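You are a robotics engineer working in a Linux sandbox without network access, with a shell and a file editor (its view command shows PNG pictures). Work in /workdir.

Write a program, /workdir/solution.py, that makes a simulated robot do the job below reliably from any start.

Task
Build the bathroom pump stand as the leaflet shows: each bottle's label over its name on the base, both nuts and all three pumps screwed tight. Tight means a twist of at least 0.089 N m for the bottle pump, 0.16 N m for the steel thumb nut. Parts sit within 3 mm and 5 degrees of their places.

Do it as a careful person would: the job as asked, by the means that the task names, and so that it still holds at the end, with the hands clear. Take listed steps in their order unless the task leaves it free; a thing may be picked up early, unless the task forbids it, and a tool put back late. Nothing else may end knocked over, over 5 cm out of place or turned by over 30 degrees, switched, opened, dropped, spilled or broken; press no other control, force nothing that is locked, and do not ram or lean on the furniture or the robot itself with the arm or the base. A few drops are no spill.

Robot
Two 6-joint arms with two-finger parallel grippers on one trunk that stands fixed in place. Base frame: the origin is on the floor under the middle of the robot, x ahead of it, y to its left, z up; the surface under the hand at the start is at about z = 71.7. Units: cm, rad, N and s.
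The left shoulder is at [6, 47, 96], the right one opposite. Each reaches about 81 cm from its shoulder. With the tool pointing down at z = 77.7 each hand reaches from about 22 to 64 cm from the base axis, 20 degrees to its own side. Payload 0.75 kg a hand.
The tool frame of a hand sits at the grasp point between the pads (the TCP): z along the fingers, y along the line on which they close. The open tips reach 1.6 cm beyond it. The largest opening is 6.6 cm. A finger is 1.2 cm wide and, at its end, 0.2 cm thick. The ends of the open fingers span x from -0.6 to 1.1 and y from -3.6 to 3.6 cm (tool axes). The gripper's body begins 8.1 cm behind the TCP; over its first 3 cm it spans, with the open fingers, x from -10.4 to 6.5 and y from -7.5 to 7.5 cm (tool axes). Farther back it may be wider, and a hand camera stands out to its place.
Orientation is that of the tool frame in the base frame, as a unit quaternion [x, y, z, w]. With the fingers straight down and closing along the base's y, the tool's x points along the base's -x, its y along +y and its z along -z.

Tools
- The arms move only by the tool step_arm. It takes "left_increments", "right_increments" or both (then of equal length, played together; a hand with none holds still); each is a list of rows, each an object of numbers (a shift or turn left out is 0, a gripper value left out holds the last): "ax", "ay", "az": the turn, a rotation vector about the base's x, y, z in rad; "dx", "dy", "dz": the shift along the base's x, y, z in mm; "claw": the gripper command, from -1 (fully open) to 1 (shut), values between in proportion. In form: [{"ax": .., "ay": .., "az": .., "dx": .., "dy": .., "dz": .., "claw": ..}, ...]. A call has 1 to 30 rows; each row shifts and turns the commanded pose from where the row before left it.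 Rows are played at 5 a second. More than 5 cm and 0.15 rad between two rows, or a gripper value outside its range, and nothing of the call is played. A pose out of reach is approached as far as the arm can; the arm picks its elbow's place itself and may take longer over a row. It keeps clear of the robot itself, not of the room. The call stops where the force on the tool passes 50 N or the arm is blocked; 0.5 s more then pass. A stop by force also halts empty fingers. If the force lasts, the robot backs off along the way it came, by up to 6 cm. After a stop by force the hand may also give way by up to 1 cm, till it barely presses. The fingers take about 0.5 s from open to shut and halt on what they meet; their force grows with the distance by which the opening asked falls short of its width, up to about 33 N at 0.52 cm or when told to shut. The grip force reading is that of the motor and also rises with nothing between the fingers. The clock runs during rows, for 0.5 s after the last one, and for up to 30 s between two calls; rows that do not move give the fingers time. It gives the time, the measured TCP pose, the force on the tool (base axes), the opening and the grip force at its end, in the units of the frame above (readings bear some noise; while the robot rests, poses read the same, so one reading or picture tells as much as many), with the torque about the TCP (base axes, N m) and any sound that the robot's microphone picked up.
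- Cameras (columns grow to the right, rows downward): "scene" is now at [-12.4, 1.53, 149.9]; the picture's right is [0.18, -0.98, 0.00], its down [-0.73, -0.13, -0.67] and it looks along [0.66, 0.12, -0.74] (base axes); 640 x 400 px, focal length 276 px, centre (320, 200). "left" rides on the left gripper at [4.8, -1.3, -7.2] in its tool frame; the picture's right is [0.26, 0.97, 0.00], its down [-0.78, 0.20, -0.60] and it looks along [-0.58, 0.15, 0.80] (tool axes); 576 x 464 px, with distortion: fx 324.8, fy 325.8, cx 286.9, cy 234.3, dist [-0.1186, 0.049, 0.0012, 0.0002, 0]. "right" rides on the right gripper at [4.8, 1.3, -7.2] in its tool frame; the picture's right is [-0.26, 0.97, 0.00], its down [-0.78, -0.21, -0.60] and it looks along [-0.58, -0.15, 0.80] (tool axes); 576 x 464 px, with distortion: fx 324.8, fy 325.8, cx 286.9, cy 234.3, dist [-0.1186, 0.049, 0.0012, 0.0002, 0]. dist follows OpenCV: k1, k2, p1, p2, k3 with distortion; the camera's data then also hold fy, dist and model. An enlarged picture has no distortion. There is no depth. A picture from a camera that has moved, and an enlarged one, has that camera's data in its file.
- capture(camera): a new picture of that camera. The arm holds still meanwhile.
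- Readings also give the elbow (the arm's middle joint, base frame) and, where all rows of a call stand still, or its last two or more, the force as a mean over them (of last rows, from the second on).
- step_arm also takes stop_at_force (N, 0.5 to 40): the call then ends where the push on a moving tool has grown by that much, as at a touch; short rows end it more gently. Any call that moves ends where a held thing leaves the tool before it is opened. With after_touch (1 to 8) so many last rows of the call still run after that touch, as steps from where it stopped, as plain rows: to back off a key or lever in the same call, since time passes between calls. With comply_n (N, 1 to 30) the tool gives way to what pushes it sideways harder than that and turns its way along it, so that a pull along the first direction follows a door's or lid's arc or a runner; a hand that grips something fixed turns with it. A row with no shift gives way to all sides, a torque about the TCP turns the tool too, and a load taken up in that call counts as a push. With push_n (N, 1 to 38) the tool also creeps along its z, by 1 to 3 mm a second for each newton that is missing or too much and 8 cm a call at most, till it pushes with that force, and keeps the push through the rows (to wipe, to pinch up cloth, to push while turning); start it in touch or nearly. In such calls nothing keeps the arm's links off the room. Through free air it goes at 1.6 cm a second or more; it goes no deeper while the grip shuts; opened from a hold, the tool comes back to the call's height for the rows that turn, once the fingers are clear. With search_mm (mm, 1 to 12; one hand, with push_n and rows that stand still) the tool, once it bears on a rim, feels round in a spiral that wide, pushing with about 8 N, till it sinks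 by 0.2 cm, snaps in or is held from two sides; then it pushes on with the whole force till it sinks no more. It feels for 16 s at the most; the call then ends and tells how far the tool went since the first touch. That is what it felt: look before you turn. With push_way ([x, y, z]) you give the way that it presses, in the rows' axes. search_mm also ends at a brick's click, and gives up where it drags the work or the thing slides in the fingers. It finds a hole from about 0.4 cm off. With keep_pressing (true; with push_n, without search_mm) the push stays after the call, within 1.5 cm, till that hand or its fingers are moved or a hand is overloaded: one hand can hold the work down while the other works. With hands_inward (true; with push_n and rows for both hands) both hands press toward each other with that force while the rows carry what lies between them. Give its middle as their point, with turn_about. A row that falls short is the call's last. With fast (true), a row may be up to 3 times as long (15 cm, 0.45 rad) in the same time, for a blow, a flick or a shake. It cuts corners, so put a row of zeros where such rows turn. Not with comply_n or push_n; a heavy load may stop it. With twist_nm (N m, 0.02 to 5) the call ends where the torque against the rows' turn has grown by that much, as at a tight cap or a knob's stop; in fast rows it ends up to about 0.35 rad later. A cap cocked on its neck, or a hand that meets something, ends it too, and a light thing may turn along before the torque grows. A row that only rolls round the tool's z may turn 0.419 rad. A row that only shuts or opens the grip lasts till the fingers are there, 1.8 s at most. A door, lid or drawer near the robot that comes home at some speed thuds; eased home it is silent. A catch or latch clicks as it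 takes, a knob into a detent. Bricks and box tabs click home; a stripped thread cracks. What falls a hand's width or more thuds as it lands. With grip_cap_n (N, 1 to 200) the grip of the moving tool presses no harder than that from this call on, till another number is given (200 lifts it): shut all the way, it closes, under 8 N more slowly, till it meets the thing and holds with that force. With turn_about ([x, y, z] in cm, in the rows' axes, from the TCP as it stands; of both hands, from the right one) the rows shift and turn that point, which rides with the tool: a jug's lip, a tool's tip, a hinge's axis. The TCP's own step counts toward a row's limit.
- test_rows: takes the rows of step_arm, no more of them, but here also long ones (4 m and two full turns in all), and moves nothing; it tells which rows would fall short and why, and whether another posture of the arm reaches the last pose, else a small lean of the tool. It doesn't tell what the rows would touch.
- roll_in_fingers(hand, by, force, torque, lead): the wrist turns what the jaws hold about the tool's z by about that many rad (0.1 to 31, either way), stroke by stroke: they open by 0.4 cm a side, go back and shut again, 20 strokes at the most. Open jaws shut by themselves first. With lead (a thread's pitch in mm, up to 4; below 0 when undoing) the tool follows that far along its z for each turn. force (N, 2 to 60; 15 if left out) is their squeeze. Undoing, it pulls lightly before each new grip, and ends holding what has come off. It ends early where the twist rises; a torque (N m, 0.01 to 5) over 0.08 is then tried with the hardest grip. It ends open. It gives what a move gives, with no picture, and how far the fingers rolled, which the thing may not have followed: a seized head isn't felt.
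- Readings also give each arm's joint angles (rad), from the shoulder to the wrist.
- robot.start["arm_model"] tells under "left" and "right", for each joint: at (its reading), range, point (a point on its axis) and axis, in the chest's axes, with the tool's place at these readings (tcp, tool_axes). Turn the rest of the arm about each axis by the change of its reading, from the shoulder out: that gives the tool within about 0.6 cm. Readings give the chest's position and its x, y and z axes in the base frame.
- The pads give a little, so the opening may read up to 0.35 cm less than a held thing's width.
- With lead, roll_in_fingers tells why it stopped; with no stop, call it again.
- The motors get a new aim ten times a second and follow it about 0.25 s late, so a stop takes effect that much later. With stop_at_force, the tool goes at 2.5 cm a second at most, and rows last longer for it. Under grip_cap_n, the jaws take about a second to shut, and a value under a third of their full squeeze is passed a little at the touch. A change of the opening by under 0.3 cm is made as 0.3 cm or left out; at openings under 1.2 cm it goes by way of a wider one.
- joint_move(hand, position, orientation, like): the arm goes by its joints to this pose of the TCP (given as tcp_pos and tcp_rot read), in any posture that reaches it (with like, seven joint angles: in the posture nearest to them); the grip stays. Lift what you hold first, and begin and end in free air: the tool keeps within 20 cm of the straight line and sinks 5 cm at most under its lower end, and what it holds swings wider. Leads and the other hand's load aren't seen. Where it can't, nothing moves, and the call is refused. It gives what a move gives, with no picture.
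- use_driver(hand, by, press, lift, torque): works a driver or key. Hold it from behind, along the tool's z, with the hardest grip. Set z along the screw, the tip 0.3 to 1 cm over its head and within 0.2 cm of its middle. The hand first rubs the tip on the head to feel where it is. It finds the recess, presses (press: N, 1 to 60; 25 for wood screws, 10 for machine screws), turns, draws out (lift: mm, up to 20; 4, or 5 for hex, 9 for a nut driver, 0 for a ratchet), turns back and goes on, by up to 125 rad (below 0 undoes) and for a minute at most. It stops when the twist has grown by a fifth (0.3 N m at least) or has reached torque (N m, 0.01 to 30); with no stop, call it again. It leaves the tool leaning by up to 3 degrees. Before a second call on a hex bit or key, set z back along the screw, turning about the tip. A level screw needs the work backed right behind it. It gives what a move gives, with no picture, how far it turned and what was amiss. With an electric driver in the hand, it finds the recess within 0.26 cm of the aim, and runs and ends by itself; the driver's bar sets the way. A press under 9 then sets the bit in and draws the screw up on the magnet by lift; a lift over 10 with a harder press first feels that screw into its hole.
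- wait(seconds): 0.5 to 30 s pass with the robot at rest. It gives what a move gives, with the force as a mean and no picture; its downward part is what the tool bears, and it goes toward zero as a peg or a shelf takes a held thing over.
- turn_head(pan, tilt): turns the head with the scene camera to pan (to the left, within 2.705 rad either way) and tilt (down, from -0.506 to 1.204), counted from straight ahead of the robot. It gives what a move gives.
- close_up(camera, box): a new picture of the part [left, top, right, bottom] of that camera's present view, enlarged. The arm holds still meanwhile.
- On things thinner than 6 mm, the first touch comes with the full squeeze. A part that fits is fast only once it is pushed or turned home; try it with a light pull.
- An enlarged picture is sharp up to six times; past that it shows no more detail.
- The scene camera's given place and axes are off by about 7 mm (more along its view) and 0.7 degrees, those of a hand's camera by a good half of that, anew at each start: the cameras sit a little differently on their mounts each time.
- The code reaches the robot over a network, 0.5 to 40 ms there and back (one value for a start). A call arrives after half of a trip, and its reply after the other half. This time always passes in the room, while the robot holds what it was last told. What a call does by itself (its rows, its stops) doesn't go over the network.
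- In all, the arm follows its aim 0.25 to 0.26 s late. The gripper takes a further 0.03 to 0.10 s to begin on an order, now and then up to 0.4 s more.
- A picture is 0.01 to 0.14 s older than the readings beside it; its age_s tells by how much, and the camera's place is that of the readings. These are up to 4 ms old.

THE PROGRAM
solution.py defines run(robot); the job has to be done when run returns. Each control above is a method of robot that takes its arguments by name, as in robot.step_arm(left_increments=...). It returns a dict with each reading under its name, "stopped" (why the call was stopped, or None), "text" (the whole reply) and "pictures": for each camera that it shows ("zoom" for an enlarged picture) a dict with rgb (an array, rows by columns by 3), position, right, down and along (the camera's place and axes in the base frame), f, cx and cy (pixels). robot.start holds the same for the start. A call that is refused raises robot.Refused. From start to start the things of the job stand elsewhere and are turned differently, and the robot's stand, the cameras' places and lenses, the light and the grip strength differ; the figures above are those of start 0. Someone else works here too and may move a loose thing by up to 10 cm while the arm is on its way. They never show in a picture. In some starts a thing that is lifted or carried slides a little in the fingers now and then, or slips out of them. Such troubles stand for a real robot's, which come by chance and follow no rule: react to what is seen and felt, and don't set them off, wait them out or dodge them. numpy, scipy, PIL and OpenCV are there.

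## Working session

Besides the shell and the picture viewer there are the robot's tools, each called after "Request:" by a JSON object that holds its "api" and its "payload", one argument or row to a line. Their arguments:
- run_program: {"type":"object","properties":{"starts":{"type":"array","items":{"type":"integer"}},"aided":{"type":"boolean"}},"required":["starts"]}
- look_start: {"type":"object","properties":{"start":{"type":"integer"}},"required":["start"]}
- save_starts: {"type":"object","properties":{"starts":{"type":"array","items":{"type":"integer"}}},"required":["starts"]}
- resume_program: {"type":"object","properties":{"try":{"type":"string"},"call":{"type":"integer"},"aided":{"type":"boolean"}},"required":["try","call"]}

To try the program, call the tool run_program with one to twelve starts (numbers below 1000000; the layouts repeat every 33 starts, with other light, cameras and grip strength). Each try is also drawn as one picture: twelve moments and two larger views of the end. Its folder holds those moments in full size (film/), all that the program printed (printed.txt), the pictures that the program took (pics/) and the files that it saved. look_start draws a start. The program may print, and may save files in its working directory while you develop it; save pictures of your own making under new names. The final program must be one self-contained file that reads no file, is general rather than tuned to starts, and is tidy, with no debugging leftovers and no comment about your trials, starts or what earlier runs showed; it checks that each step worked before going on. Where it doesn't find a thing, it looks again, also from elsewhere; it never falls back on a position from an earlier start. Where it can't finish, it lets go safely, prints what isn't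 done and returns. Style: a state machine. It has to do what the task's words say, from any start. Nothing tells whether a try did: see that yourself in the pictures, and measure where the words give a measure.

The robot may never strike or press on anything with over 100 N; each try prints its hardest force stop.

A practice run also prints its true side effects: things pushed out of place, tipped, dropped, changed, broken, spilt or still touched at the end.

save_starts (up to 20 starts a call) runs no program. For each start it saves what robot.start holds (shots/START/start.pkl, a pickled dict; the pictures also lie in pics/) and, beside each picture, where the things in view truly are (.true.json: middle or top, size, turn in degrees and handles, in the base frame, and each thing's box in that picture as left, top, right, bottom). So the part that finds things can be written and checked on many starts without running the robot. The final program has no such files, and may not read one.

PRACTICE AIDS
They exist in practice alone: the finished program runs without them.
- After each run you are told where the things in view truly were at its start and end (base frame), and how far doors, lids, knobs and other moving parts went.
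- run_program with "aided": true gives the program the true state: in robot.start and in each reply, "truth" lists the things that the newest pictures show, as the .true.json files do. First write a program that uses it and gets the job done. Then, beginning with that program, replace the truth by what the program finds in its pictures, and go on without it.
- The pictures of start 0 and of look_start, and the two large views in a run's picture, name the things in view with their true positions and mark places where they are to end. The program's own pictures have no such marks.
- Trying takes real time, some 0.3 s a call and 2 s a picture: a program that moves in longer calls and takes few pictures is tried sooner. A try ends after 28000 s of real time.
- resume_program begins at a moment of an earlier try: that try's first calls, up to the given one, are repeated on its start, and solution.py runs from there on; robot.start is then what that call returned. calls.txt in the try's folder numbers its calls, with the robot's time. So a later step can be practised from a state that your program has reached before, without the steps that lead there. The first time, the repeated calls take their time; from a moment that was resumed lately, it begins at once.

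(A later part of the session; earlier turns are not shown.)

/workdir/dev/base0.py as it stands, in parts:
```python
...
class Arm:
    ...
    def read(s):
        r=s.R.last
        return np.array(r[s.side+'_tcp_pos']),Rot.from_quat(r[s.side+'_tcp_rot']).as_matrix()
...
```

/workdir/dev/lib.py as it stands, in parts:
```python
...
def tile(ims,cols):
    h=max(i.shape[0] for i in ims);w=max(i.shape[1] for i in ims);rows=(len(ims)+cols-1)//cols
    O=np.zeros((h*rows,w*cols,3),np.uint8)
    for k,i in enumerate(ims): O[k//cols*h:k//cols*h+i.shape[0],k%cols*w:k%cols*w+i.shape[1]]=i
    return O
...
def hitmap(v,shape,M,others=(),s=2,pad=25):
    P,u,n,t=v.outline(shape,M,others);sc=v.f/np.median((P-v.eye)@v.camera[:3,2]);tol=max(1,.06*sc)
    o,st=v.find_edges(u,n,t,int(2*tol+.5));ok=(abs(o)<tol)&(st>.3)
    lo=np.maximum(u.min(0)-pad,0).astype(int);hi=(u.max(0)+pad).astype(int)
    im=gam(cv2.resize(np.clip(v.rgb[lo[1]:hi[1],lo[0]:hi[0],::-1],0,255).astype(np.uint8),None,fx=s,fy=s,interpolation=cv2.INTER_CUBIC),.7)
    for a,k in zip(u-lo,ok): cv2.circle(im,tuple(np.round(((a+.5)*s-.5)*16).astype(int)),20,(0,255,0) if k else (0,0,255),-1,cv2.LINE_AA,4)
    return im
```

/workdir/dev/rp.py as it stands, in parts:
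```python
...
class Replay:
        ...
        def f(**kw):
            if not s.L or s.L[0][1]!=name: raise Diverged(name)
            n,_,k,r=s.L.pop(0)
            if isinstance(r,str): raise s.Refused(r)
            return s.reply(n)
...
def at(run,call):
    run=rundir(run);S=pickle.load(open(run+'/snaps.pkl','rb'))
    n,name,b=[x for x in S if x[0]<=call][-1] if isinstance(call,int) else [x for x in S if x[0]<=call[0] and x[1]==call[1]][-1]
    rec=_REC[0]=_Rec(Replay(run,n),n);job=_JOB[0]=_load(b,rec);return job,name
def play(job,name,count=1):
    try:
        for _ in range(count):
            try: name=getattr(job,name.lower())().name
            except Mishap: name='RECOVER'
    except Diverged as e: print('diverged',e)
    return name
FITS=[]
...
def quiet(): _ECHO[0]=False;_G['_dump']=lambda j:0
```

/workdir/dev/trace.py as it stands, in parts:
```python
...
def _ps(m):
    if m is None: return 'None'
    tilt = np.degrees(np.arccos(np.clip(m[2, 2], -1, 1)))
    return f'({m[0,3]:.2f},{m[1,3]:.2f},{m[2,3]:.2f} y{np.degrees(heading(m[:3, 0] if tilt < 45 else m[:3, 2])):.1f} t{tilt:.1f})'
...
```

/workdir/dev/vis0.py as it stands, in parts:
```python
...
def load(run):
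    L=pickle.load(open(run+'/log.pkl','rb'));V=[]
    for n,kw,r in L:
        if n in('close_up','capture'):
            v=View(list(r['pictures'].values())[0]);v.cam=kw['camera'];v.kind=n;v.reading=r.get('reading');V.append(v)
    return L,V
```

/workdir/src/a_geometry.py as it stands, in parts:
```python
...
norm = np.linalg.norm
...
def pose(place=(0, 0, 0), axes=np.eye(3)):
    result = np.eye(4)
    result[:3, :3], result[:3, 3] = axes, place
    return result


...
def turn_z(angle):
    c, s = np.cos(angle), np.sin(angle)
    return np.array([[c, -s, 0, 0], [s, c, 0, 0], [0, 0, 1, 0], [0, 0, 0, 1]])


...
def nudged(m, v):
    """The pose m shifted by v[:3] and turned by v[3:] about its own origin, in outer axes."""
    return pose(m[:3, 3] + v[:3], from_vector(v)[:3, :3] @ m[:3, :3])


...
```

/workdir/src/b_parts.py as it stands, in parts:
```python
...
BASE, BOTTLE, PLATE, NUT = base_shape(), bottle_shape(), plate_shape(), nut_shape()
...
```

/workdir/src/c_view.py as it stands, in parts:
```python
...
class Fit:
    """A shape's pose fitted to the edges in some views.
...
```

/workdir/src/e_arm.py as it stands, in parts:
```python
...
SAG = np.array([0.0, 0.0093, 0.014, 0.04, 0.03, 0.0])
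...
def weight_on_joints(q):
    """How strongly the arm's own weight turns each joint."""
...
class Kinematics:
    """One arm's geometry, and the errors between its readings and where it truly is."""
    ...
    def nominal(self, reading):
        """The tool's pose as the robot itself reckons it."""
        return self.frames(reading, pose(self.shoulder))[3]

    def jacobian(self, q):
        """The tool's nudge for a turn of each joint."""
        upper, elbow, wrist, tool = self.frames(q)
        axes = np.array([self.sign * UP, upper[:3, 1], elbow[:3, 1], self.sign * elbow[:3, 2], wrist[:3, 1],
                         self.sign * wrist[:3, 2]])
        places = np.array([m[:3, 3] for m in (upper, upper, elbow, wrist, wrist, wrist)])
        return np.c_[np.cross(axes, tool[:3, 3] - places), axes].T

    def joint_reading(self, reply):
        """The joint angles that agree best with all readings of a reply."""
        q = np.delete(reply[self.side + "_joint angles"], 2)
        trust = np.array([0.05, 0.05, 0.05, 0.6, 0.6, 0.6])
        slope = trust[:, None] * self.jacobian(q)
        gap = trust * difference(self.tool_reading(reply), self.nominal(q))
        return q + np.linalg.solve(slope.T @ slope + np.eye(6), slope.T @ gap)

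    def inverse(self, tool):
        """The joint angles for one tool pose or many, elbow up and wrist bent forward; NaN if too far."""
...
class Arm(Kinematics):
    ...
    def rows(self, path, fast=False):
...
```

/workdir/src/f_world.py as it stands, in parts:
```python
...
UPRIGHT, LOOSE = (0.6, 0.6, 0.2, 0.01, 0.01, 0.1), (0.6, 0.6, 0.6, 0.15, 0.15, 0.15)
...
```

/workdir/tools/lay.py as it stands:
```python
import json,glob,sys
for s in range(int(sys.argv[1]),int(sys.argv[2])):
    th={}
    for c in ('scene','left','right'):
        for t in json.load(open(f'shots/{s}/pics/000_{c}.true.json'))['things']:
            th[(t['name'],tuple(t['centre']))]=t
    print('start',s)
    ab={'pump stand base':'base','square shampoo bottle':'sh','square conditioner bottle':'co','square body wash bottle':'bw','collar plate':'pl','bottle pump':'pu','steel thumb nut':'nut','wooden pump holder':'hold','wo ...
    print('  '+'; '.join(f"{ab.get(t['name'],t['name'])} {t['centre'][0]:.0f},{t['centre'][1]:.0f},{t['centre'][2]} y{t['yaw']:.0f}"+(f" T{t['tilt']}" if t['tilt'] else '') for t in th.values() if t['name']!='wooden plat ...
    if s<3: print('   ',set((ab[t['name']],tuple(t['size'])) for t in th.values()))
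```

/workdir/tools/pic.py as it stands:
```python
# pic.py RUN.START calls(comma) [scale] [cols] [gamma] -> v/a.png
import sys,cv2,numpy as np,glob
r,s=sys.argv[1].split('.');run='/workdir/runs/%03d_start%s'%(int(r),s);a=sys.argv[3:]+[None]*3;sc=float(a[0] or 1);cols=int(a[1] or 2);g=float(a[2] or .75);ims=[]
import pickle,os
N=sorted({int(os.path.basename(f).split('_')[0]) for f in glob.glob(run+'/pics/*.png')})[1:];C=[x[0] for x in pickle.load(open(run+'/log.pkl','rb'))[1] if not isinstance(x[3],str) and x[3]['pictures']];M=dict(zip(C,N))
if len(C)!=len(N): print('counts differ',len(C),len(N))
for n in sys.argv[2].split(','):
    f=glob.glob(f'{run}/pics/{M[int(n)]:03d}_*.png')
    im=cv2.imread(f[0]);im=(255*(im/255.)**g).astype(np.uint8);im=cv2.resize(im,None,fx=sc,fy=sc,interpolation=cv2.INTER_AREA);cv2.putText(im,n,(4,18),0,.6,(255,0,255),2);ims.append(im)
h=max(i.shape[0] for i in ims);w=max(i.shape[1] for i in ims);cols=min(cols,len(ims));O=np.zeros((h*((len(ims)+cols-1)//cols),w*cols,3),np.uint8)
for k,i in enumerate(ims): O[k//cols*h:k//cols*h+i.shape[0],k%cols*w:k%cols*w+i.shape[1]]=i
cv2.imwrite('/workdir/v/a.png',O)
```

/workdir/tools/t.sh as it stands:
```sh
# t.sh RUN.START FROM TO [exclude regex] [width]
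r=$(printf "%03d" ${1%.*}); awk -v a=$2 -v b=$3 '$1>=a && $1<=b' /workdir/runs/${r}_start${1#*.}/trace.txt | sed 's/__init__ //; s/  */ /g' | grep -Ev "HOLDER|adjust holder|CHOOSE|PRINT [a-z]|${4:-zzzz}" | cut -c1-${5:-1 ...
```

```bash
cd /workdir && cat > tools/tq.py <<'E'
# tq.py RUN [starts]: last torques before each stop, with true turn of part and base
import sys,glob,re,pickle,numpy as np
w180=lambda a:(a+180)%360-180
for d in sorted(glob.glob('/workdir/runs/%03d_start*'%int(sys.argv[1])),key=lambda d:int(d.split('start')[1])):
    if sys.argv[2:] and d.split('start')[1] not in sys.argv[2:]: continue
    T=[];w='';L={x[0]:x for x in pickle.load(open(d+'/log.pkl','rb'))[1] if not isinstance(x[3],str)}
    def tr(n,step,key,near):
        while n in L:
            r=L[n][3];c=[t for t in r.get('truth',[]) if t['name'].startswith(key)] if r['pictures'] else []
            if c:
                t=min(c,key=lambda t:np.linalg.norm(np.array(t['centre'][:2])-near))
                if key.startswith('pump') or np.linalg.norm(np.array(t['centre'][:2])-near)<3.5: return t['yaw']
            n+=step
        return np.nan
    for l in open(d+'/trace.txt'):
        p=l.split()
        if len(p)<4: continue
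        if p[2]=='TURN': w=p[3];T=[];n0=int(p[0])
        if p[2]=='set_opening': side=p[3];g=p[7]
        if p[2]=='twist': T.append(float(p[5]))
        if p[2]=='screw' and p[4]=='True':
            i=float(p[10]);n=int(p[0]);near=np.array(L[n][3][side+'_tcp_pos'][:2]);key='steel' if w[0]=='n' else 'bottle pump'
            hand=abs(np.degrees(L[n][3][side+'_joint angles'][6]-L[n0+1][3][side+'_joint angles'][6]))
            slip=w180(hand+tr(n,1,key,near)-tr(n0,-1,key,near)) if w[0]=='p' else np.nan
            print(d.split('start')[1],p[0],w,p[6],p[8][0],g,f"i{i:.2f} base{w180(tr(n,1,'pump stand b',near)-tr(n0,-1,'pump stand b',near)):.0f} slip{slip:.0f} |",' '.join(f'{100*(t-i):.0f}' for t in T[-9:]))
E
python3 tools/tq.py 34 1 2 4 17; python3 - <<'E'
import pickle
L={x[0]:x for x in pickle.load(open('/workdir/runs/034_start1/log.pkl','rb'))[1]}
for n in list(range(380,393))+list(range(755,766)):
    r=L[n][3];s='left' if 'left_increments' in L[n][2] else 'right';print(n,s,r[s+'_joint angles'][3:],r[s+'_wrist_torque'],r[s+'_wrist_force'],r[s+'_gripper_width'],r[s+'_grip_force'],r[s+'_tcp_pos'])
E
```

```text
1 391 nut1 38.2 T grip33.5 i0.10 base0 slipnan | 4 -0 6 18 26 21 15 12 12
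1 594 nut0 38.2 T grip32.6 i0.10 base0 slipnan | -2 -0 10 10 18 5 20 27 41
1 764 pump0 12.6 T grip12.4 i0.10 base0 slip2 | -5 4 2 13 12 12 15 10 13
1 942 pump2 12.7 T grip13.0 i0.11 base0 slip2 | 5 2 3 -0 5 3 6 7 26
1 1132 pump1 12.8 T grip12.1 i0.13 base0 slip16 | -2 7 7 14 12 17 14 14 16
2 389 nut1 39.0 T grip32.6 i0.12 base0 slipnan | 0 -2 4 -1 14 15 28 19 40
2 539 nut0 38.2 T grip33.6 i0.13 base-1 slipnan | -4 1 7 3 15 9 3 25 35
2 690 pump1 13.4 T grip12.8 i0.13 base0 slip45 | 8 20 16 11 8 23 17 19 34
2 875 pump0 12.7 T grip12.2 i0.13 base0 slip4 | -2 2 1 4 9 24
2 1073 pump2 12.7 T grip12.9 i0.12 base0 slip7 | -0 2 6 16 9 11 14 22 20
4 404 nut0 38.3 T grip33.0 i0.11 base-9 slipnan | 0 -2 -4 -2 1 6 27 22 33
4 688 nut1 37.7 T grip32.7 i0.09 base-7 slipnan | -1 -2 0 -4 -1 5 31 25 33
4 865 pump2 12.7 T grip11.6 i0.10 base-3 slip1 | -6 4 2 3 4 12 16 13 30
4 1023 pump0 13.0 T grip12.7 i0.10 base0 slip15 | 23 21
4 1230 pump1 12.7 T grip12.8 i0.10 base-1 slip7 | 20 24
17 477 nut1 38.1 T grip32.5 i0.10 base0 slipnan | 11 9 9 13 16 16 22 5 37
17 633 nut0 37.9 T grip33.0 i0.12 base-1 slipnan | 4 3 -0 6 10 15 24 32 37
17 787 pump2 12.8 T grip11.9 i0.12 base0 slip9 | 5 0 -3 7 17 14 16 21 21
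17 941 pump0 12.8 T grip12.6 i0.10 base0 slip8 | 4 4 3 10 8 12 12 20 22
17 1162 pump1 12.6 T grip12.3 i0.10 base1 slip0 | -2 3 4 4 12 17 14 20 18
380 right [0.866, -0.007, 1.384, 0.286] [0.3, 0.15, 0.13] [-6.5, -16.1, 0.1] 2.38 33.0 [27.45, 5.6, 85.82]
381 right [0.864, -0.01, 1.386, 0.485] [0.29, 0.0, 0.11] [-5.5, -14.6, 0.1] 2.38 33.3 [27.49, 5.56, 85.82]
382 right [0.862, -0.01, 1.389, 0.674] [0.11, -0.03, 0.12] [0.8, 4.0, -0.3] 2.38 33.4 [27.53, 5.53, 85.81]
383 right [0.862, -0.01, 1.391, 0.878] [0.29, -0.01, 0.14] [-0.9, -2.0, 0.4] 2.38 33.0 [27.56, 5.48, 85.81]
384 right [0.862, -0.01, 1.393, 1.075] [0.35, 0.05, 0.11] [-2.3, -5.9, 0.2] 2.38 32.9 [27.53, 5.44, 85.79]
385 right [0.862, -0.01, 1.395, 1.269] [0.13, -0.09, 0.16] [0.9, 1.9, 0.0] 2.38 33.0 [27.54, 5.4, 85.78]
386 right [0.862, -0.012, 1.398, 1.468] [-0.07, 0.17, 0.28] [5.4, 11.4, 3.8] 2.38 33.6 [27.56, 5.33, 85.79]
387 right [0.866, -0.014, 1.395, 1.541] [-0.18, 0.17, 0.36] [6.2, 14.1, 3.0] 2.38 33.3 [27.57, 5.3, 85.79]
388 right [0.866, -0.012, 1.396, 1.607] [0.22, -0.12, 0.31] [-5.5, -17.1, 0.5] 2.38 32.7 [27.55, 5.28, 85.79]
389 right [0.864, -0.012, 1.398, 1.677] [-0.22, 0.13, 0.25] [4.3, 10.9, 2.5] 2.38 33.3 [27.54, 5.29, 85.81]
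390 right [0.864, -0.01, 1.4, 1.749] [0.17, -0.09, 0.22] [-6.0, -18.0, -0.1] 2.38 33.1 [27.51, 5.26, 85.83]
391 right [0.864, -0.009, 1.4, 1.82] [0.22, -0.02, 0.22] [0.5, -1.5, 0.7] 2.34 32.8 [27.5, 5.27, 85.82]
392 right [0.864, -0.007, 1.4, 1.824] [0.2, -0.27, -0.24] [-5.8, -13.6, 0.0] 2.34 32.6 [27.5, 5.25, 85.83]
755 left [1.927, 0.056, 1.012, -1.028] [-0.04, -0.11, 0.1] [0.6, 0.5, -5.4] 2.97 12.9 [27.39, 16.79, 86.78]
756 left [1.927, 0.059, 1.016, -1.234] [-0.14, -0.3, 0.06] [-3.2, 5.0, -4.5] 2.97 12.8 [27.32, 16.81, 86.79]
757 left [1.927, 0.059, 1.018, -1.426] [-0.08, -0.04, 0.15] [-0.7, 1.1, -5.2] 2.97 13.2 [27.29, 16.84, 86.78]
758 left [1.927, 0.059, 1.019, -1.628] [-0.04, -0.02, 0.12] [0.9, 1.2, -4.4] 2.97 12.8 [27.27, 16.9, 86.76]
759 left [1.927, 0.059, 1.021, -1.827] [-0.08, -0.04, 0.24] [-0.1, 0.4, -6.0] 2.97 12.6 [27.24, 16.94, 86.75]
760 left [1.927, 0.059, 1.023, -1.902] [-0.14, -0.07, 0.23] [0.3, 1.5, -5.2] 2.97 12.5 [27.21, 16.95, 86.77]
761 left [1.927, 0.058, 1.025, -1.967] [-0.21, -0.1, 0.23] [-1.0, 2.0, -4.8] 2.97 13.4 [27.19, 16.99, 86.77]
762 left [1.927, 0.058, 1.026, -2.04] [-0.22, -0.08, 0.27] [-2.8, 4.3, -6.0] 2.97 12.3 [27.17, 17.02, 86.77]
763 left [1.927, 0.058, 1.028, -2.108] [-0.15, -0.11, 0.21] [-1.9, 2.4, -4.9] 2.97 12.9 [27.16, 17.04, 86.77]
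764 left [1.927, 0.058, 1.03, -2.182] [0.14, -0.01, 0.22] [-0.2, 0.1, -4.2] 2.97 12.6 [27.15, 17.05, 86.77]
765 left [1.927, 0.054, 1.025, -2.178] [0.12, 0.19, -0.03] [3.6, -3.3, -5.1] 2.97 12.5 [27.24, 17.06, 86.74]
```

```bash
cd /workdir && python3 tools/lay.py 0 1 | head -20; cat > dev/x8.py <<'E'
import numpy as np
def run(robot):
    r=robot.start;b=[t for t in r['truth'] if t['name'].startswith('pump stand base')][0];c=np.array(b['centre']);y=np.radians(b['yaw'])
    ax=np.array([np.cos(y),np.sin(y),0]);ax*=np.sign(ax[1]);n=np.array([ax[1],-ax[0],0]);z=c[2]-6.9
    def go(p,step=30):
        nonlocal r
        d=(np.array(p)-r['left_tcp_pos'])*10;k=int(np.linalg.norm(d)/step)+1
        r=robot.step_arm(left_increments=[dict(dx=d[0]/k,dy=d[1]/k,dz=d[2]/k,claw=1)]*k);print(r['left_tcp_pos'],r['stopped'])
    p=c+ax*7.5+n*5.5;p[2]=z+25;go(p);p[2]=z+3.2;go(p);go(p);go(p-n*13,10);go(p-n*13+(0,0,25))
E
cp dev/x8.py solution.py
```

```text
start 0
  base 30,7,78.6 y-84; sh 28,34,78.4 y-80; co 38,40,78.4 y166; bw 48,54,78.4 y44; pl 46,12,73.5 y-69; pu 58,-26,74.0 y-126 T90; pu 56,-12,73.1 y-173 T90; pu 35,-14,73.1 y141 T90; nut 47,-41,72.4 y93; nut 30,-32,72.4 y-94; hold 50,-18,77.1 y-82; leaf 69,18,84.9 y-85
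    {('bw', (4.6, 4.6, 13.4)), ('hold', (22.4, 9.0, 10.8)), ('pl', (25.6, 4.8, 0.5)), ('nut', (2.4, 2.4, 1.4)), ('co', (4.6, 4.6, 13.4)), ('pu', (3.0, 4.4, 14.2)), ('rest', (19.2, 6.4, 1.6)), ('leaf', (42.0, 19.3, 26.5)), ('base', (25.6, 6.8, 13.8)), ('sh', (4.6, 4.6, 13.4))}
```

Request:
{"api": "run_program", "payload": {
  "starts": [0],
  "aided": true
}}

```text
start 0: the program ran to its end; ended at 10 s after 5 calls; force stops 0; side effects: none; picture: runs/035_start0/film.png
truly, at the start (base frame, cm): pump stand base middle [29.8, 7.2, 78.6], turned -84.0 degrees; square shampoo bottle middle [28.3, 34.5, 78.4], turned -80.0 degrees; square conditioner bottle middle [38.4, 39.9, 78.4], turned 166.0 degrees; square body wash bottle middle [48.0, 53.6, 78.4], turned 44.0 degrees; collar plate middle [45.9, 11.8, 73.5], turned -69.0 degrees; bottle pump middle [57.9, -25.5, 74.0], turned -126.0 degrees; bottle pump middle [56.2, -11.7, 73.1], turned -173.0 degrees; bottle pump middle [35.0, -13.7, 73.1], turned 141.0 degrees; steel thumb nut middle [47.4, -40.6, 72.4], turned 93.0 degrees; steel thumb nut middle [30.1, -32.4, 72.4], turned -94.0 degrees; wooden pump holder middle [50.1, -17.8, 77.1], turned -82.0 degrees; wooden plate rest middle [45.9, 11.8, 72.5], turned -69.0 degrees; pump stand leaflet middle [68.9, 18.4, 84.9], turned -85.0 degrees
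truly, at the end (base frame, cm): pump stand base middle [24.9, 6.5, 78.6], turned -67.0 degrees; square shampoo bottle middle [28.3, 34.5, 78.4], turned -80.0 degrees; square conditioner bottle middle [38.4, 39.9, 78.4], turned 166.0 degrees; square body wash bottle middle [48.0, 53.6, 78.4], turned 44.0 degrees; collar plate middle [45.9, 11.8, 73.5], turned -69.0 degrees; bottle pump middle [57.9, -25.5, 74.0], turned -126.0 degrees; bottle pump middle [56.2, -11.7, 73.1], turned -173.0 degrees; bottle pump middle [35.0, -13.7, 73.1], turned 141.0 degrees; steel thumb nut middle [47.4, -40.6, 72.4], turned 93.0 degrees; steel thumb nut middle [30.1, -32.4, 72.4], turned -94.0 degrees; wooden pump holder middle [50.1, -17.8, 77.1], turned -82.0 degrees; wooden plate rest middle [45.9, 11.8, 72.5], turned -69.0 degrees
[34.62, 15.4, 97.22] None
[34.5, 15.41, 74.93] None
[34.34, 15.35, 74.72] None
[26.41, 14.8, 75.02] None
[19.59, 13.38, 98.6] None
```

```bash
cd /workdir && cat >> dev/x8.py <<'E'
    p=c-ax*7.5-n*7.5;p[2]=z+25;go(p);p[2]=z+3.2;go(p);go(p);go(p+n*13+ax*2,10);go(p+n*12+(0,0,25))
E
cp dev/x8.py solution.py
```

```text
(no output)
```

Request:
{"api": "run_program", "payload": {
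  "starts": [0],
  "aided": true
}}

```text
start 0: the program ran to its end; ended at 20 s after 10 calls; force stops 0; side effects: none; picture: runs/036_start0/film.png
truly, at the start (base frame, cm): pump stand base middle [29.8, 7.2, 78.6], turned -84.0 degrees; square shampoo bottle middle [28.3, 34.5, 78.4], turned -80.0 degrees; square conditioner bottle middle [38.4, 39.9, 78.4], turned 166.0 degrees; square body wash bottle middle [48.0, 53.6, 78.4], turned 44.0 degrees; collar plate middle [45.9, 11.8, 73.5], turned -69.0 degrees; bottle pump middle [57.9, -25.5, 74.0], turned -126.0 degrees; bottle pump middle [56.2, -11.7, 73.1], turned -173.0 degrees; bottle pump middle [35.0, -13.7, 73.1], turned 141.0 degrees; steel thumb nut middle [47.4, -40.6, 72.4], turned 93.0 degrees; steel thumb nut middle [30.1, -32.4, 72.4], turned -94.0 degrees; wooden pump holder middle [50.1, -17.8, 77.1], turned -82.0 degrees; wooden plate rest middle [45.9, 11.8, 72.5], turned -69.0 degrees; pump stand leaflet middle [68.9, 18.4, 84.9], turned -85.0 degrees
truly, at the end (base frame, cm): pump stand base middle [31.3, 8.1, 78.6], turned -48.0 degrees; square shampoo bottle middle [28.3, 34.5, 78.4], turned -80.0 degrees; square conditioner bottle middle [38.4, 39.9, 78.4], turned 166.0 degrees; square body wash bottle middle [48.0, 53.6, 78.4], turned 44.0 degrees; collar plate middle [45.9, 11.8, 73.5], turned -69.0 degrees; bottle pump middle [57.9, -25.5, 74.0], turned -126.0 degrees; bottle pump middle [56.2, -11.7, 73.1], turned -173.0 degrees; bottle pump middle [35.0, -13.7, 73.1], turned 141.0 degrees; steel thumb nut middle [47.4, -40.6, 72.4], turned 93.0 degrees; steel thumb nut middle [30.1, -32.4, 72.4], turned -94.0 degrees; wooden plate rest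 middle [45.9, 11.8, 72.5], turned -69.0 degrees; wooden pump holder middle [50.1, -17.8, 77.1], turned -82.0 degrees; pump stand leaflet middle [68.9, 18.4, 84.9], turned -85.0 degrees
[34.62, 15.4, 97.22] None
[34.5, 15.41, 74.93] None
[34.34, 15.35, 74.72] None
[26.41, 14.8, 75.02] None
[19.59, 13.38, 98.6] None
[23.07, -0.96, 97.15] None
[23.09, -1.31, 76.24] None
[23.08, -1.26, 76.15] None
[29.45, -1.11, 75.67] None
[40.93, 3.24, 97.7] None
```

```bash
cd /workdir
python3 - <<'E'
import pickle
L={x[0]:x for x in pickle.load(open('/workdir/runs/034_start6/log.pkl','rb'))[1]}
for n in range(200,206):
    r=L[n][3];print(n,str(L[n][2])[:200],'\n  ',[l for l in r['text'].split('\n') if not l.startswith(('right','chest','head','left_elb','left_tcp_rot'))])
E
sh tools/t.sh 34.6 30 110 'fit<(fitted|_fit|see)|steer|press' 150 | grep -E 'body|BOTTLE' | head
```

```text
200 {'left_increments': [{'dx': -3.7101360139550366, 'dy': -1.6368771485242206, 'dz': 14.664108053675022, 'ax': -0.025367810730784462, 'ay': -0.019632242008184402, 'az': -0.005924435481920114}, {'dx': -0. 
   ['clock: 218.5', 'left_tcp_pos: [41.79, -10.16, 88.89]', 'left_wrist_force: [11.8, -13.1, 1.2]', 'left_wrist_torque: [0.37, 0.18, -0.01]', 'left_gripper_width: 2.15', 'left_grip_force: 33.4', 'left_joint angles: [0.901, 0.85, 0.0, 0.991, 0.599, 0.717, -0.871]', "left joints allow a turn about the tool's z of: [2.094, -3.84]"]
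201 {'left_increments': [{'dx': 0.0}, {'dx': 0.0}], 'push_n': 5, 'search_mm': 3, 'push_way': [0, 0, -1]} 
   ['clock: 238.2', 'left_tcp_pos: [41.66, -10.03, 87.42]', 'left_wrist_force: [7.3, -6.9, 6.4]', 'left_mean force: [0.62, -0.19, 7.15]', 'left_wrist_torque: [0.19, 0.14, -0.43]', 'left_gripper_width: 2.15', 'left_grip_force: 32.4', 'left_joint angles: [0.904, 0.836, 0.0, 1.093, 0.7, 0.593, -0.993]', "left joints allow a turn about the tool's z of: [1.92, -4.014]", 'the left tool went since the first touch: [-0.16, 0.26, -0.07]']
202 {'left_increments': [{'dx': -0.004929184520250374, 'dy': 0.00475259087838964, 'dz': -0.011987381226248317, 'ax': 2.6380506930377034e-05, 'ay': 1.9667050069231733e-05, 'az': -8.047603651404754e-06}]} 
   ['clock: 238.9', 'left_tcp_pos: [41.64, -10.04, 87.42]', 'left_wrist_force: [7.4, -7.0, 6.8]', 'left_mean force: [7.89, -7.81, 6.81]', 'left_wrist_torque: [0.11, 0.09, -0.32]', 'left_gripper_width: 2.15', 'left_grip_force: 32.9', 'left_joint angles: [0.906, 0.834, 0.0, 1.094, 0.698, 0.59, -0.99]', "left joints allow a turn about the tool's z of: [1.92, -4.014]"]
203 {'left_increments': [{'claw': -0.36969696969696964}]} 
   ['clock: 240.7', 'left_tcp_pos: [41.6, -10.03, 87.41]', 'left_wrist_force: [-4.8, 5.7, 0.3]', 'left_mean force: [-4.99, 5.67, -0.15]', 'left_wrist_torque: [-0.09, -0.05, 0.09]', 'left_gripper_width: 4.54', 'left_grip_force: 0.1', 'left_joint angles: [0.906, 0.834, 0.0, 1.096, 0.698, 0.592, -0.99]', "left hand out of reach, approached as far as the arm can: row 1 (row 1: the arm can't take that pose from this posture; short by 0.0 cm and 0.052 rad)", "left joints allow a turn about the tool's z of: [2.094, -4.014]"]
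204 {'left_increments': [{'dx': 0.6886844903300471, 'dy': 10.289786180797211, 'dz': 14.2009389337899, 'ax': -0.0049944011973427445, 'ay': -0.006721595473862019, 'az': 0.0020886691135565093}, {'dx': -1.215 
   ['clock: 242.5', 'left_tcp_pos: [40.58, -5.64, 89.26]', 'left_wrist_force: [10.1, -11.9, -3.3]', 'left_wrist_torque: [-0.02, -0.08, 0.17]', 'left_gripper_width: 4.54', 'left_grip_force: 0.1', 'left_joint angles: [0.869, 0.663, 0.0, 1.353, 0.808, 0.552, -1.136]', "left joints allow a turn about the tool's z of: [1.92, -4.189]"]
205 {'left_increments': [{'dx': 14.243553091152137, 'dy': 21.232454718761424, 'dz': 1.79654190442875, 'ax': 0.009064638894538565, 'ay': 0.02226023275413306, 'az': 0.04222383934467727}, {'dx': 27.795412647 
   ['clock: 246.4', 'left_tcp_pos: [17.54, 61.05, 107.47]', 'left_wrist_force: [3.9, 3.7, 4.4]', 'left_wrist_torque: [0.02, -0.1, -0.16]', 'left_gripper_width: 4.54', 'left_grip_force: 0.1', 'left_joint angles: [-0.923, -0.599, 0.0, 2.059, 0.037, 1.663, -0.012]', "left joints allow a turn about the tool's z of: [2.967, -2.967]"]
 51 60 find leaflet? holder? base(41,-4) body? conditioner? shampoo? plate? nut0? nut1? pump0? pump1? pump2? 
 51 60 find leaflet(75,13) holder(58,-33) base(41,-4) body(30,34) conditioner(29,13) shampoo(26,23) plate(55,8) nut0(42,-38) nut1(60,-13) pump0(50,-27
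 51 60 EXAMINE body
 55 70 fit<_locate> BOTTLE q0.69 n248 d[0.18 -0.49 -0.03|-0.4 -0.0 0.3] 
 55 70 fit<_locate> BOTTLE q0.77 n248 d[0.01 0.02 0.00|0.1 -0.0 -0.6] 
 55 70 examine body (30.06,33.10,72.36 y106.0 t0.1) ERR[-0.13 0.1 -0.04] y99 t0 w-0.28 frontTrue 
 59 75 fit<_locate> BOTTLE q0.88 n220 d[0.17 -0.32 -0.08|-0.2 -0.1 0.4] 
 63 80 fit<_locate> BOTTLE q0.90 n221 d[0.09 -0.20 -0.04|-0.1 0.0 2.3] 
 96 125 fit<adjust> BOTTLE q0.91 n116 d[-0.03 -0.04 0.02|-0.3 0.1 0.0] 
```

```bash
cd /workdir && python3 - <<'E'
import pickle,numpy as np
L={x[0]:x for x in pickle.load(open('/workdir/runs/034_start6/log.pkl','rb'))[1]}
for n in (200,204):
  for r in L[n][2]['left_increments']: print(n,np.round(list(r.values()),3))
for n in range(198,205): print(n,L[n][3]['left_tcp_pos'],L[n][3]['left_tcp_rot'],L[n][3]['left_joint angles'])
E
python3 tools/pic.py 34.6 53,55,161,172,193,212 0.7 3
```

```text
200 [-3.7100e+00 -1.6370e+00  1.4664e+01 -2.5000e-02 -2.0000e-02 -6.0000e-03]
200 [-5.630e-01  2.430e-01 -3.139e+00 -5.000e-03 -5.000e-03  2.000e-03]
200 [-5.410e-01  3.950e-01 -3.173e+00 -5.000e-03 -6.000e-03  2.000e-03]
200 [-5.190e-01  5.500e-01 -3.207e+00 -5.000e-03 -6.000e-03  3.000e-03]
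200 [-4.980e-01  7.080e-01 -3.241e+00 -4.000e-03 -6.000e-03  3.000e-03]
200 [0.]
204 [ 6.8900e-01  1.0290e+01  1.4201e+01 -5.0000e-03 -7.0000e-03  2.0000e-03]
204 [-1.215e+00  8.024e+00  7.388e+00  1.000e-03 -0.000e+00  0.000e+00]
204 [-1.230e+00  8.011e+00  7.407e+00  1.000e-03 -0.000e+00  0.000e+00]
204 [-1.243e+00  7.997e+00  7.426e+00  1.000e-03 -0.000e+00  0.000e+00]
204 [-1.255e+00  7.984e+00  7.444e+00  1.000e-03 -0.000e+00  0.000e+00]
204 [0.]
198 [42.1, -10.62, 90.69] [0.61, 0.702, -0.261, 0.259] [0.897, 0.874, 0.0, 0.878, 0.562, 0.817, -0.803]
199 [42.03, -10.38, 89.66] [0.615, 0.703, -0.254, 0.25] [0.897, 0.887, 0.0, 0.878, 0.548, 0.826, -0.805]
200 [41.79, -10.16, 88.89] [0.61, 0.7, -0.254, 0.271] [0.901, 0.85, 0.0, 0.991, 0.599, 0.717, -0.871]
201 [41.66, -10.03, 87.42] [0.603, 0.694, -0.256, 0.298] [0.904, 0.836, 0.0, 1.093, 0.7, 0.593, -0.993]
202 [41.64, -10.04, 87.42] [0.602, 0.695, -0.255, 0.299] [0.906, 0.834, 0.0, 1.094, 0.698, 0.59, -0.99]
203 [41.6, -10.03, 87.41] [0.603, 0.694, -0.257, 0.298] [0.906, 0.834, 0.0, 1.096, 0.698, 0.592, -0.99]
204 [40.58, -5.64, 89.26] [0.602, 0.696, -0.255, 0.298] [0.869, 0.663, 0.0, 1.353, 0.808, 0.552, -1.136]
```

View /workdir/v/a.png

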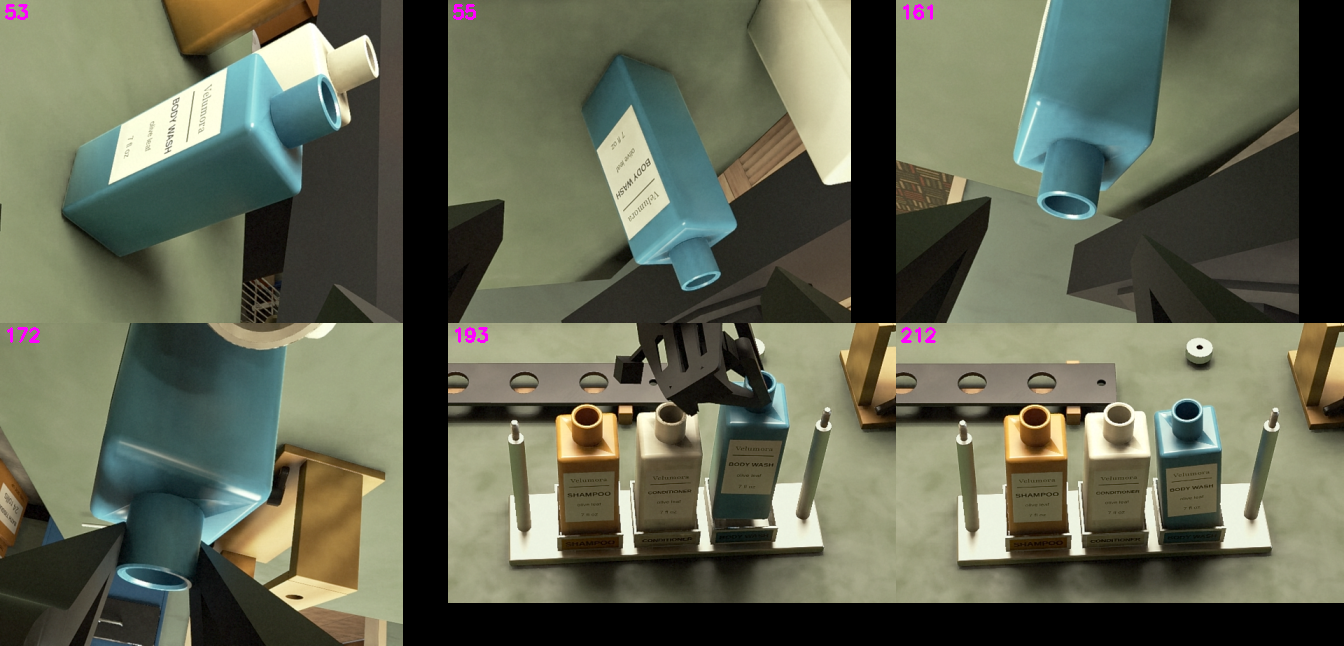

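```bash
cd /workdir && cat dev/fr_2.py; cat > dev/fr_5.py <<'E'
exec(open('/workdir/dev/lib.py').read())
R=[]
for d in sorted(glob.glob('/workdir/runs/034_start*')):
    st,L=pickle.load(open(d+'/log.pkl','rb'))
    for side in('left','right'):
        K=Kinematics(side,st);cmd=None;S=pickle.load(open(d+'/snaps.pkl','rb'))
        q=K.joint_reading(st);cmd=K.nominal(q-SAG*weight_on_joints(q));cmd[:3,:3]=np.diag([-1,1,-1]);rows=[]
        for n,name,kw,r in L:
            if isinstance(r,str) or side+'_increments' not in kw: continue
            if 'push_n' in kw or r['stopped'] or 'out of reach' in r['text']: break
            for w in kw[side+'_increments']: cmd=nudged(cmd,np.array([w.get(k,0) for k in('dx','dy','dz','ax','ay','az')])/(10,10,10,1,1,1))
            q=K.joint_reading(r);F=np.r_[np.array(r[side+'_wrist_force'])/100,r[side+'_wrist_torque']]
            rows.append(np.r_[K.inverse(cmd)-q,weight_on_joints(q),K.jacobian(q).T@F,len(kw[side+'_increments'][-1])==1])
        if len(rows)<25: continue
        A=np.array(rows);A=A[A[:,-1]>0];out=[]
        for j in range(6):
            X=np.c_[A[:,6+j],A[:,12+j],np.ones(len(A))];c=np.linalg.lstsq(X,A[:,j])[0];e=A[:,j]-X@c;e0=A[:,j]-X[:,::2]@np.linalg.lstsq(X[:,::2],A[:,j])[0]
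            out.append(f'{c[0]*1e3:.0f} {c[1]*1e3:.1f} {c[2]*1e3:.0f} ({e0.std()*1e3:.1f}>{e.std()*1e3:.1f})')
        print(d[-7:],side[0],len(A),' | '.join(out))
E
python3 dev/fr_5.py
```

```text
__name__='x'
exec(open('/workdir/dev/fr_1.py').read())
run,a,b=sys.argv[1],int(sys.argv[2]),int(sys.argv[3])
S=series('/workdir/runs/%03d_start%s'%(int(run.split('.')[0]),run.split('.')[1]))
f=lambda v:' '.join('%4.0f'%x for x in v*1e3)
for side,R in S.items():
    for x in R:
        if a<=x['n']<=b:
            print(x['n'],side[0],'%2d'%(len(x['A'])-1),'daim',f(x['A'][-1]-x['A'][0]),'| dq',f(x['r']-x['r0']),'| e',f(x['aim']+SAG*x['w']-x['r']))
_start1 l 294 0 -4.5 -4 (4.5>4.3) | -8 -5.0 -1 (9.6>6.6) | -23 -2.6 1 (6.7>5.3) | -7 -1.3 -0 (3.5>3.5) | 30 -1.2 9 (5.0>4.8) | 0 -34.7 0 (7.6>7.0)
_start1 r 230 0 -1.3 0 (4.9>4.8) | -9 -4.0 -7 (12.3>10.6) | -21 -1.4 12 (11.0>10.5) | -23 -6.8 2 (4.8>4.6) | -27 -0.6 3 (6.5>6.4) | 0 -28.9 5 (6.3>5.9)
start11 l 44 0 -0.6 -1 (3.5>3.5) | -4 -4.6 -8 (12.4>9.4) | -33 -1.7 15 (6.9>5.8) | -43 -2.1 -0 (3.3>3.2) | -28 -0.9 4 (5.4>5.2) | 0 -28.3 4 (5.4>4.7)
start11 r 391 0 -1.3 5 (4.0>3.9) | -10 -4.0 -3 (12.5>10.2) | -9 -1.4 7 (10.8>10.2) | -60 -6.7 1 (5.4>5.1) | -31 -0.5 -5 (7.2>7.2) | 0 -20.0 7 (7.0>6.8)
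start17 l 95 0 -0.9 0 (2.4>2.4) | -6 -4.6 -3 (12.1>9.7) | -32 -2.8 15 (8.7>6.8) | -58 -2.6 -2 (3.0>2.9) | -38 0.3 5 (5.6>5.5) | 0 -38.1 8 (5.3>4.1)
start17 r 156 0 -0.3 4 (4.4>4.4) | -2 -3.5 -9 (11.9>10.6) | -27 -2.3 8 (11.1>9.8) | -51 -4.2 -1 (5.4>5.3) | 4 0.3 2 (6.5>6.4) | 0 -48.7 25 (10.4>9.3)
start18 l 162 0 -0.2 0 (4.6>4.6) | -8 -2.3 -2 (18.9>18.6) | -18 -2.5 5 (25.0>24.3) | -36 -1.6 -1 (5.0>5.0) | 45 0.4 1 (12.3>12.3) | 0 -26.4 13 (6.7>6.4)
start18 r 181 0 -1.9 2 (4.7>4.6) | -5 -3.5 -6 (11.0>8.8) | -17 -3.0 2 (10.0>7.7) | -61 -0.5 -1 (4.8>4.8) | -15 -0.3 3 (6.0>6.0) | 0 -30.3 5 (6.2>5.6)
_start2 l 196 0 -2.0 1 (3.8>3.7) | -6 -4.3 -7 (10.2>7.8) | -15 -2.0 2 (7.3>6.0) | -22 -2.2 -1 (4.0>4.0) | -24 -0.8 3 (4.6>4.4) | 0 -33.2 8 (6.2>5.4)
_start2 r 264 0 -1.1 -3 (6.0>6.0) | -2 -4.2 -7 (11.5>9.4) | -20 -2.3 -6 (9.7>8.2) | -19 -0.1 -1 (7.0>7.0) | 31 -0.3 9 (6.8>6.8) | 0 -29.6 5 (10.5>10.2)
_start4 l 292 0 -1.0 1 (3.6>3.6) | -4 -5.1 -7 (11.6>8.8) | -22 -2.2 4 (8.7>7.6) | -33 -3.5 -0 (3.3>3.3) | -28 0.1 4 (6.2>6.2) | 0 -19.7 5 (4.8>4.6)
_start4 r 275 0 -0.9 1 (5.1>5.0) | -1 -3.7 -11 (12.3>11.1) | -25 -2.9 2 (11.6>9.4) | -26 -0.9 0 (4.5>4.5) | -9 0.2 7 (6.0>6.0) | 0 -32.5 7 (8.3>7.9)
_start6 l 78 0 -1.0 -0 (4.1>4.0) | -2 -3.9 -7 (12.6>10.9) | -45 -2.0 19 (8.7>7.1) | -19 -2.6 -1 (4.0>4.0) | 2 -0.1 8 (5.2>5.2) | 0 -34.7 7 (6.7>5.6)
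_start6 r 118 0 0.0 -1 (4.6>4.6) | -5 -3.6 -3 (7.9>7.4) | -29 -2.4 14 (7.5>5.4) | -67 -0.3 -3 (2.9>2.9) | -37 -0.2 4 (4.0>4.0) | 0 -49.0 5 (7.0>4.2)
_start8 l 58 0 -0.5 1 (3.8>3.8) | -2 -5.4 -10 (14.0>11.6) | -26 -2.1 4 (11.0>9.9) | -35 -2.3 2 (4.0>4.0) | 20 -0.4 7 (7.8>7.7) | 0 -47.4 3 (8.4>7.2)
_start8 r 130 0 -0.3 7 (5.2>5.2) | 10 -3.9 -28 (13.4>12.1) | -60 -3.0 35 (19.2>17.7) | -31 -1.5 -1 (7.4>7.4) | 21 -0.4 2 (8.6>8.6) | 0 -44.9 13 (9.7>9.0)
```

```bash
cd /workdir && grep -h -A2 ' feel_in ' runs/03[34]_start*/trace.txt | grep -E 'feel_in|press' | cut -c1-75 | awk '/feel_in/{printf "\n%s %s", $3,$4} /press/{printf "  %s %s %s %s %s", $5,$6,$7,$8,$9}' | awk 'NF>3'; python3 - <<'E'
import pickle,glob,numpy as np
for d in sorted(glob.glob('/workdir/runs/034_start*')):
    L=pickle.load(open(d+'/log.pkl','rb'))[1]
    for i,(n,name,kw,r) in enumerate(L):
        if 'push_n' in kw:
            k=[k for k in kw if 'incr' in k][0];s=k[:-11]
            for j in range(i+1,i+6):
                if k in L[j][2]:
                    c=sum(np.array([w.get(a,0) for a in('dx','dy','dz')]) for w in L[j][2][k])/10
                    if np.linalg.norm(c)>.8: print(d[-7:],n,j-i,c.round(1),(np.array(L[j][3][s+'_tcp_pos'])-L[j-1][3][s+'_tcp_pos']).round(1),round(r['clock']-L[i-1][3]['clock']));break
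E
```

```text
feel_in 0.81  d[0.03 0.04 -0.60|1.1 1.0 10.8]
feel_in 0.45  d[0.27 0.11 -0.95|0.3 -0.7 -9.4]
feel_in 1.91  d[-0.30 0.41 -0.62|0.7 0.7 -0.0]
feel_in 1.91  d[-0.18 0.08 -0.55|1.2 1.5 -0.4]
feel_in 0.20  d[-0.00 0.09 0.64|0.7 -0.7 -8.6]
feel_in 0.24  d[0.12 0.25 0.68|0.7 -0.7 0.1]
feel_in 1.76  d[-0.34 0.31 -1.16|0.4 0.1 0.1]
feel_in 1.47  d[0.20 0.27 -1.25|0.8 -0.6 0.2]
feel_in 2.37  d[-0.10 -0.28 -0.84|-0.7 0.2 0.6]
feel_in 2.44  d[0.20 0.09 -0.70|-0.0 -0.5 -1.0]
feel_in 2.28  d[0.01 0.03 -1.07|0.2 -0.1 -0.0]
feel_in 2.17  d[-0.07 0.29 -0.38|0.2 0.3 -0.4]
start11 137 3 [-1.7  1.6  5.7] [-1.4  1.5  4.9] 6
start11 278 1 [-0.2  0.2  1.8] [-0.2  0.3  0. ] 17
start17 227 3 [ 0.1 -0.1  5.3] [0. 0. 4.] 4
start17 320 1 [ 0.1 -0.   1.2] [-0.1  0.3  0. ] 17
start18 578 3 [-2.7 -1.6  3.5] [-2.1 -1.6  3.2] 7
_start6 201 3 [-0.4  4.2  4.4] [-1.   4.4  1.9] 20
_start8 168 3 [ 0.1 -0.1  5.1] [-0.1 -0.   4.2] 3
```

```bash
cd /workdir && cat > /tmp/a.py <<'E'
exec(open('/workdir/dev/rp.py').read());quiet()
job,name=at('34.6',(51,'EXAMINE'));play(job,name)
k=[i for i,f in enumerate(FITS) if f[1] is BOTTLE][-1];f,shape,guess,views,others=FITS[k]
ims=[]
for d in (0,-.06,-.12,-.18):
    g=Fit(BOTTLE,f.pose@turn_z(d),views,UPRIGHT,.3,others);print(d,g.quality,_ps(g.pose))
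    if d in(0,-.12): ims+=[hitmap(v,BOTTLE,g.pose,others,1.3) for v in views]
cv2.imwrite('/workdir/v/a.png',tile(ims,2))
E
python3 /tmp/a.py
```

```text
0 0.7338709677419355 (30.07,33.11,72.36 y15.3 t0.0)
-0.06 0.6774193548387096 (30.09,33.05,72.36 y10.1 t0.2)
-0.12 0.6935483870967742 (30.08,33.03,72.36 y8.5 t0.3)
-0.18 0.7016129032258065 (30.09,33.02,72.36 y8.1 t0.3)
```

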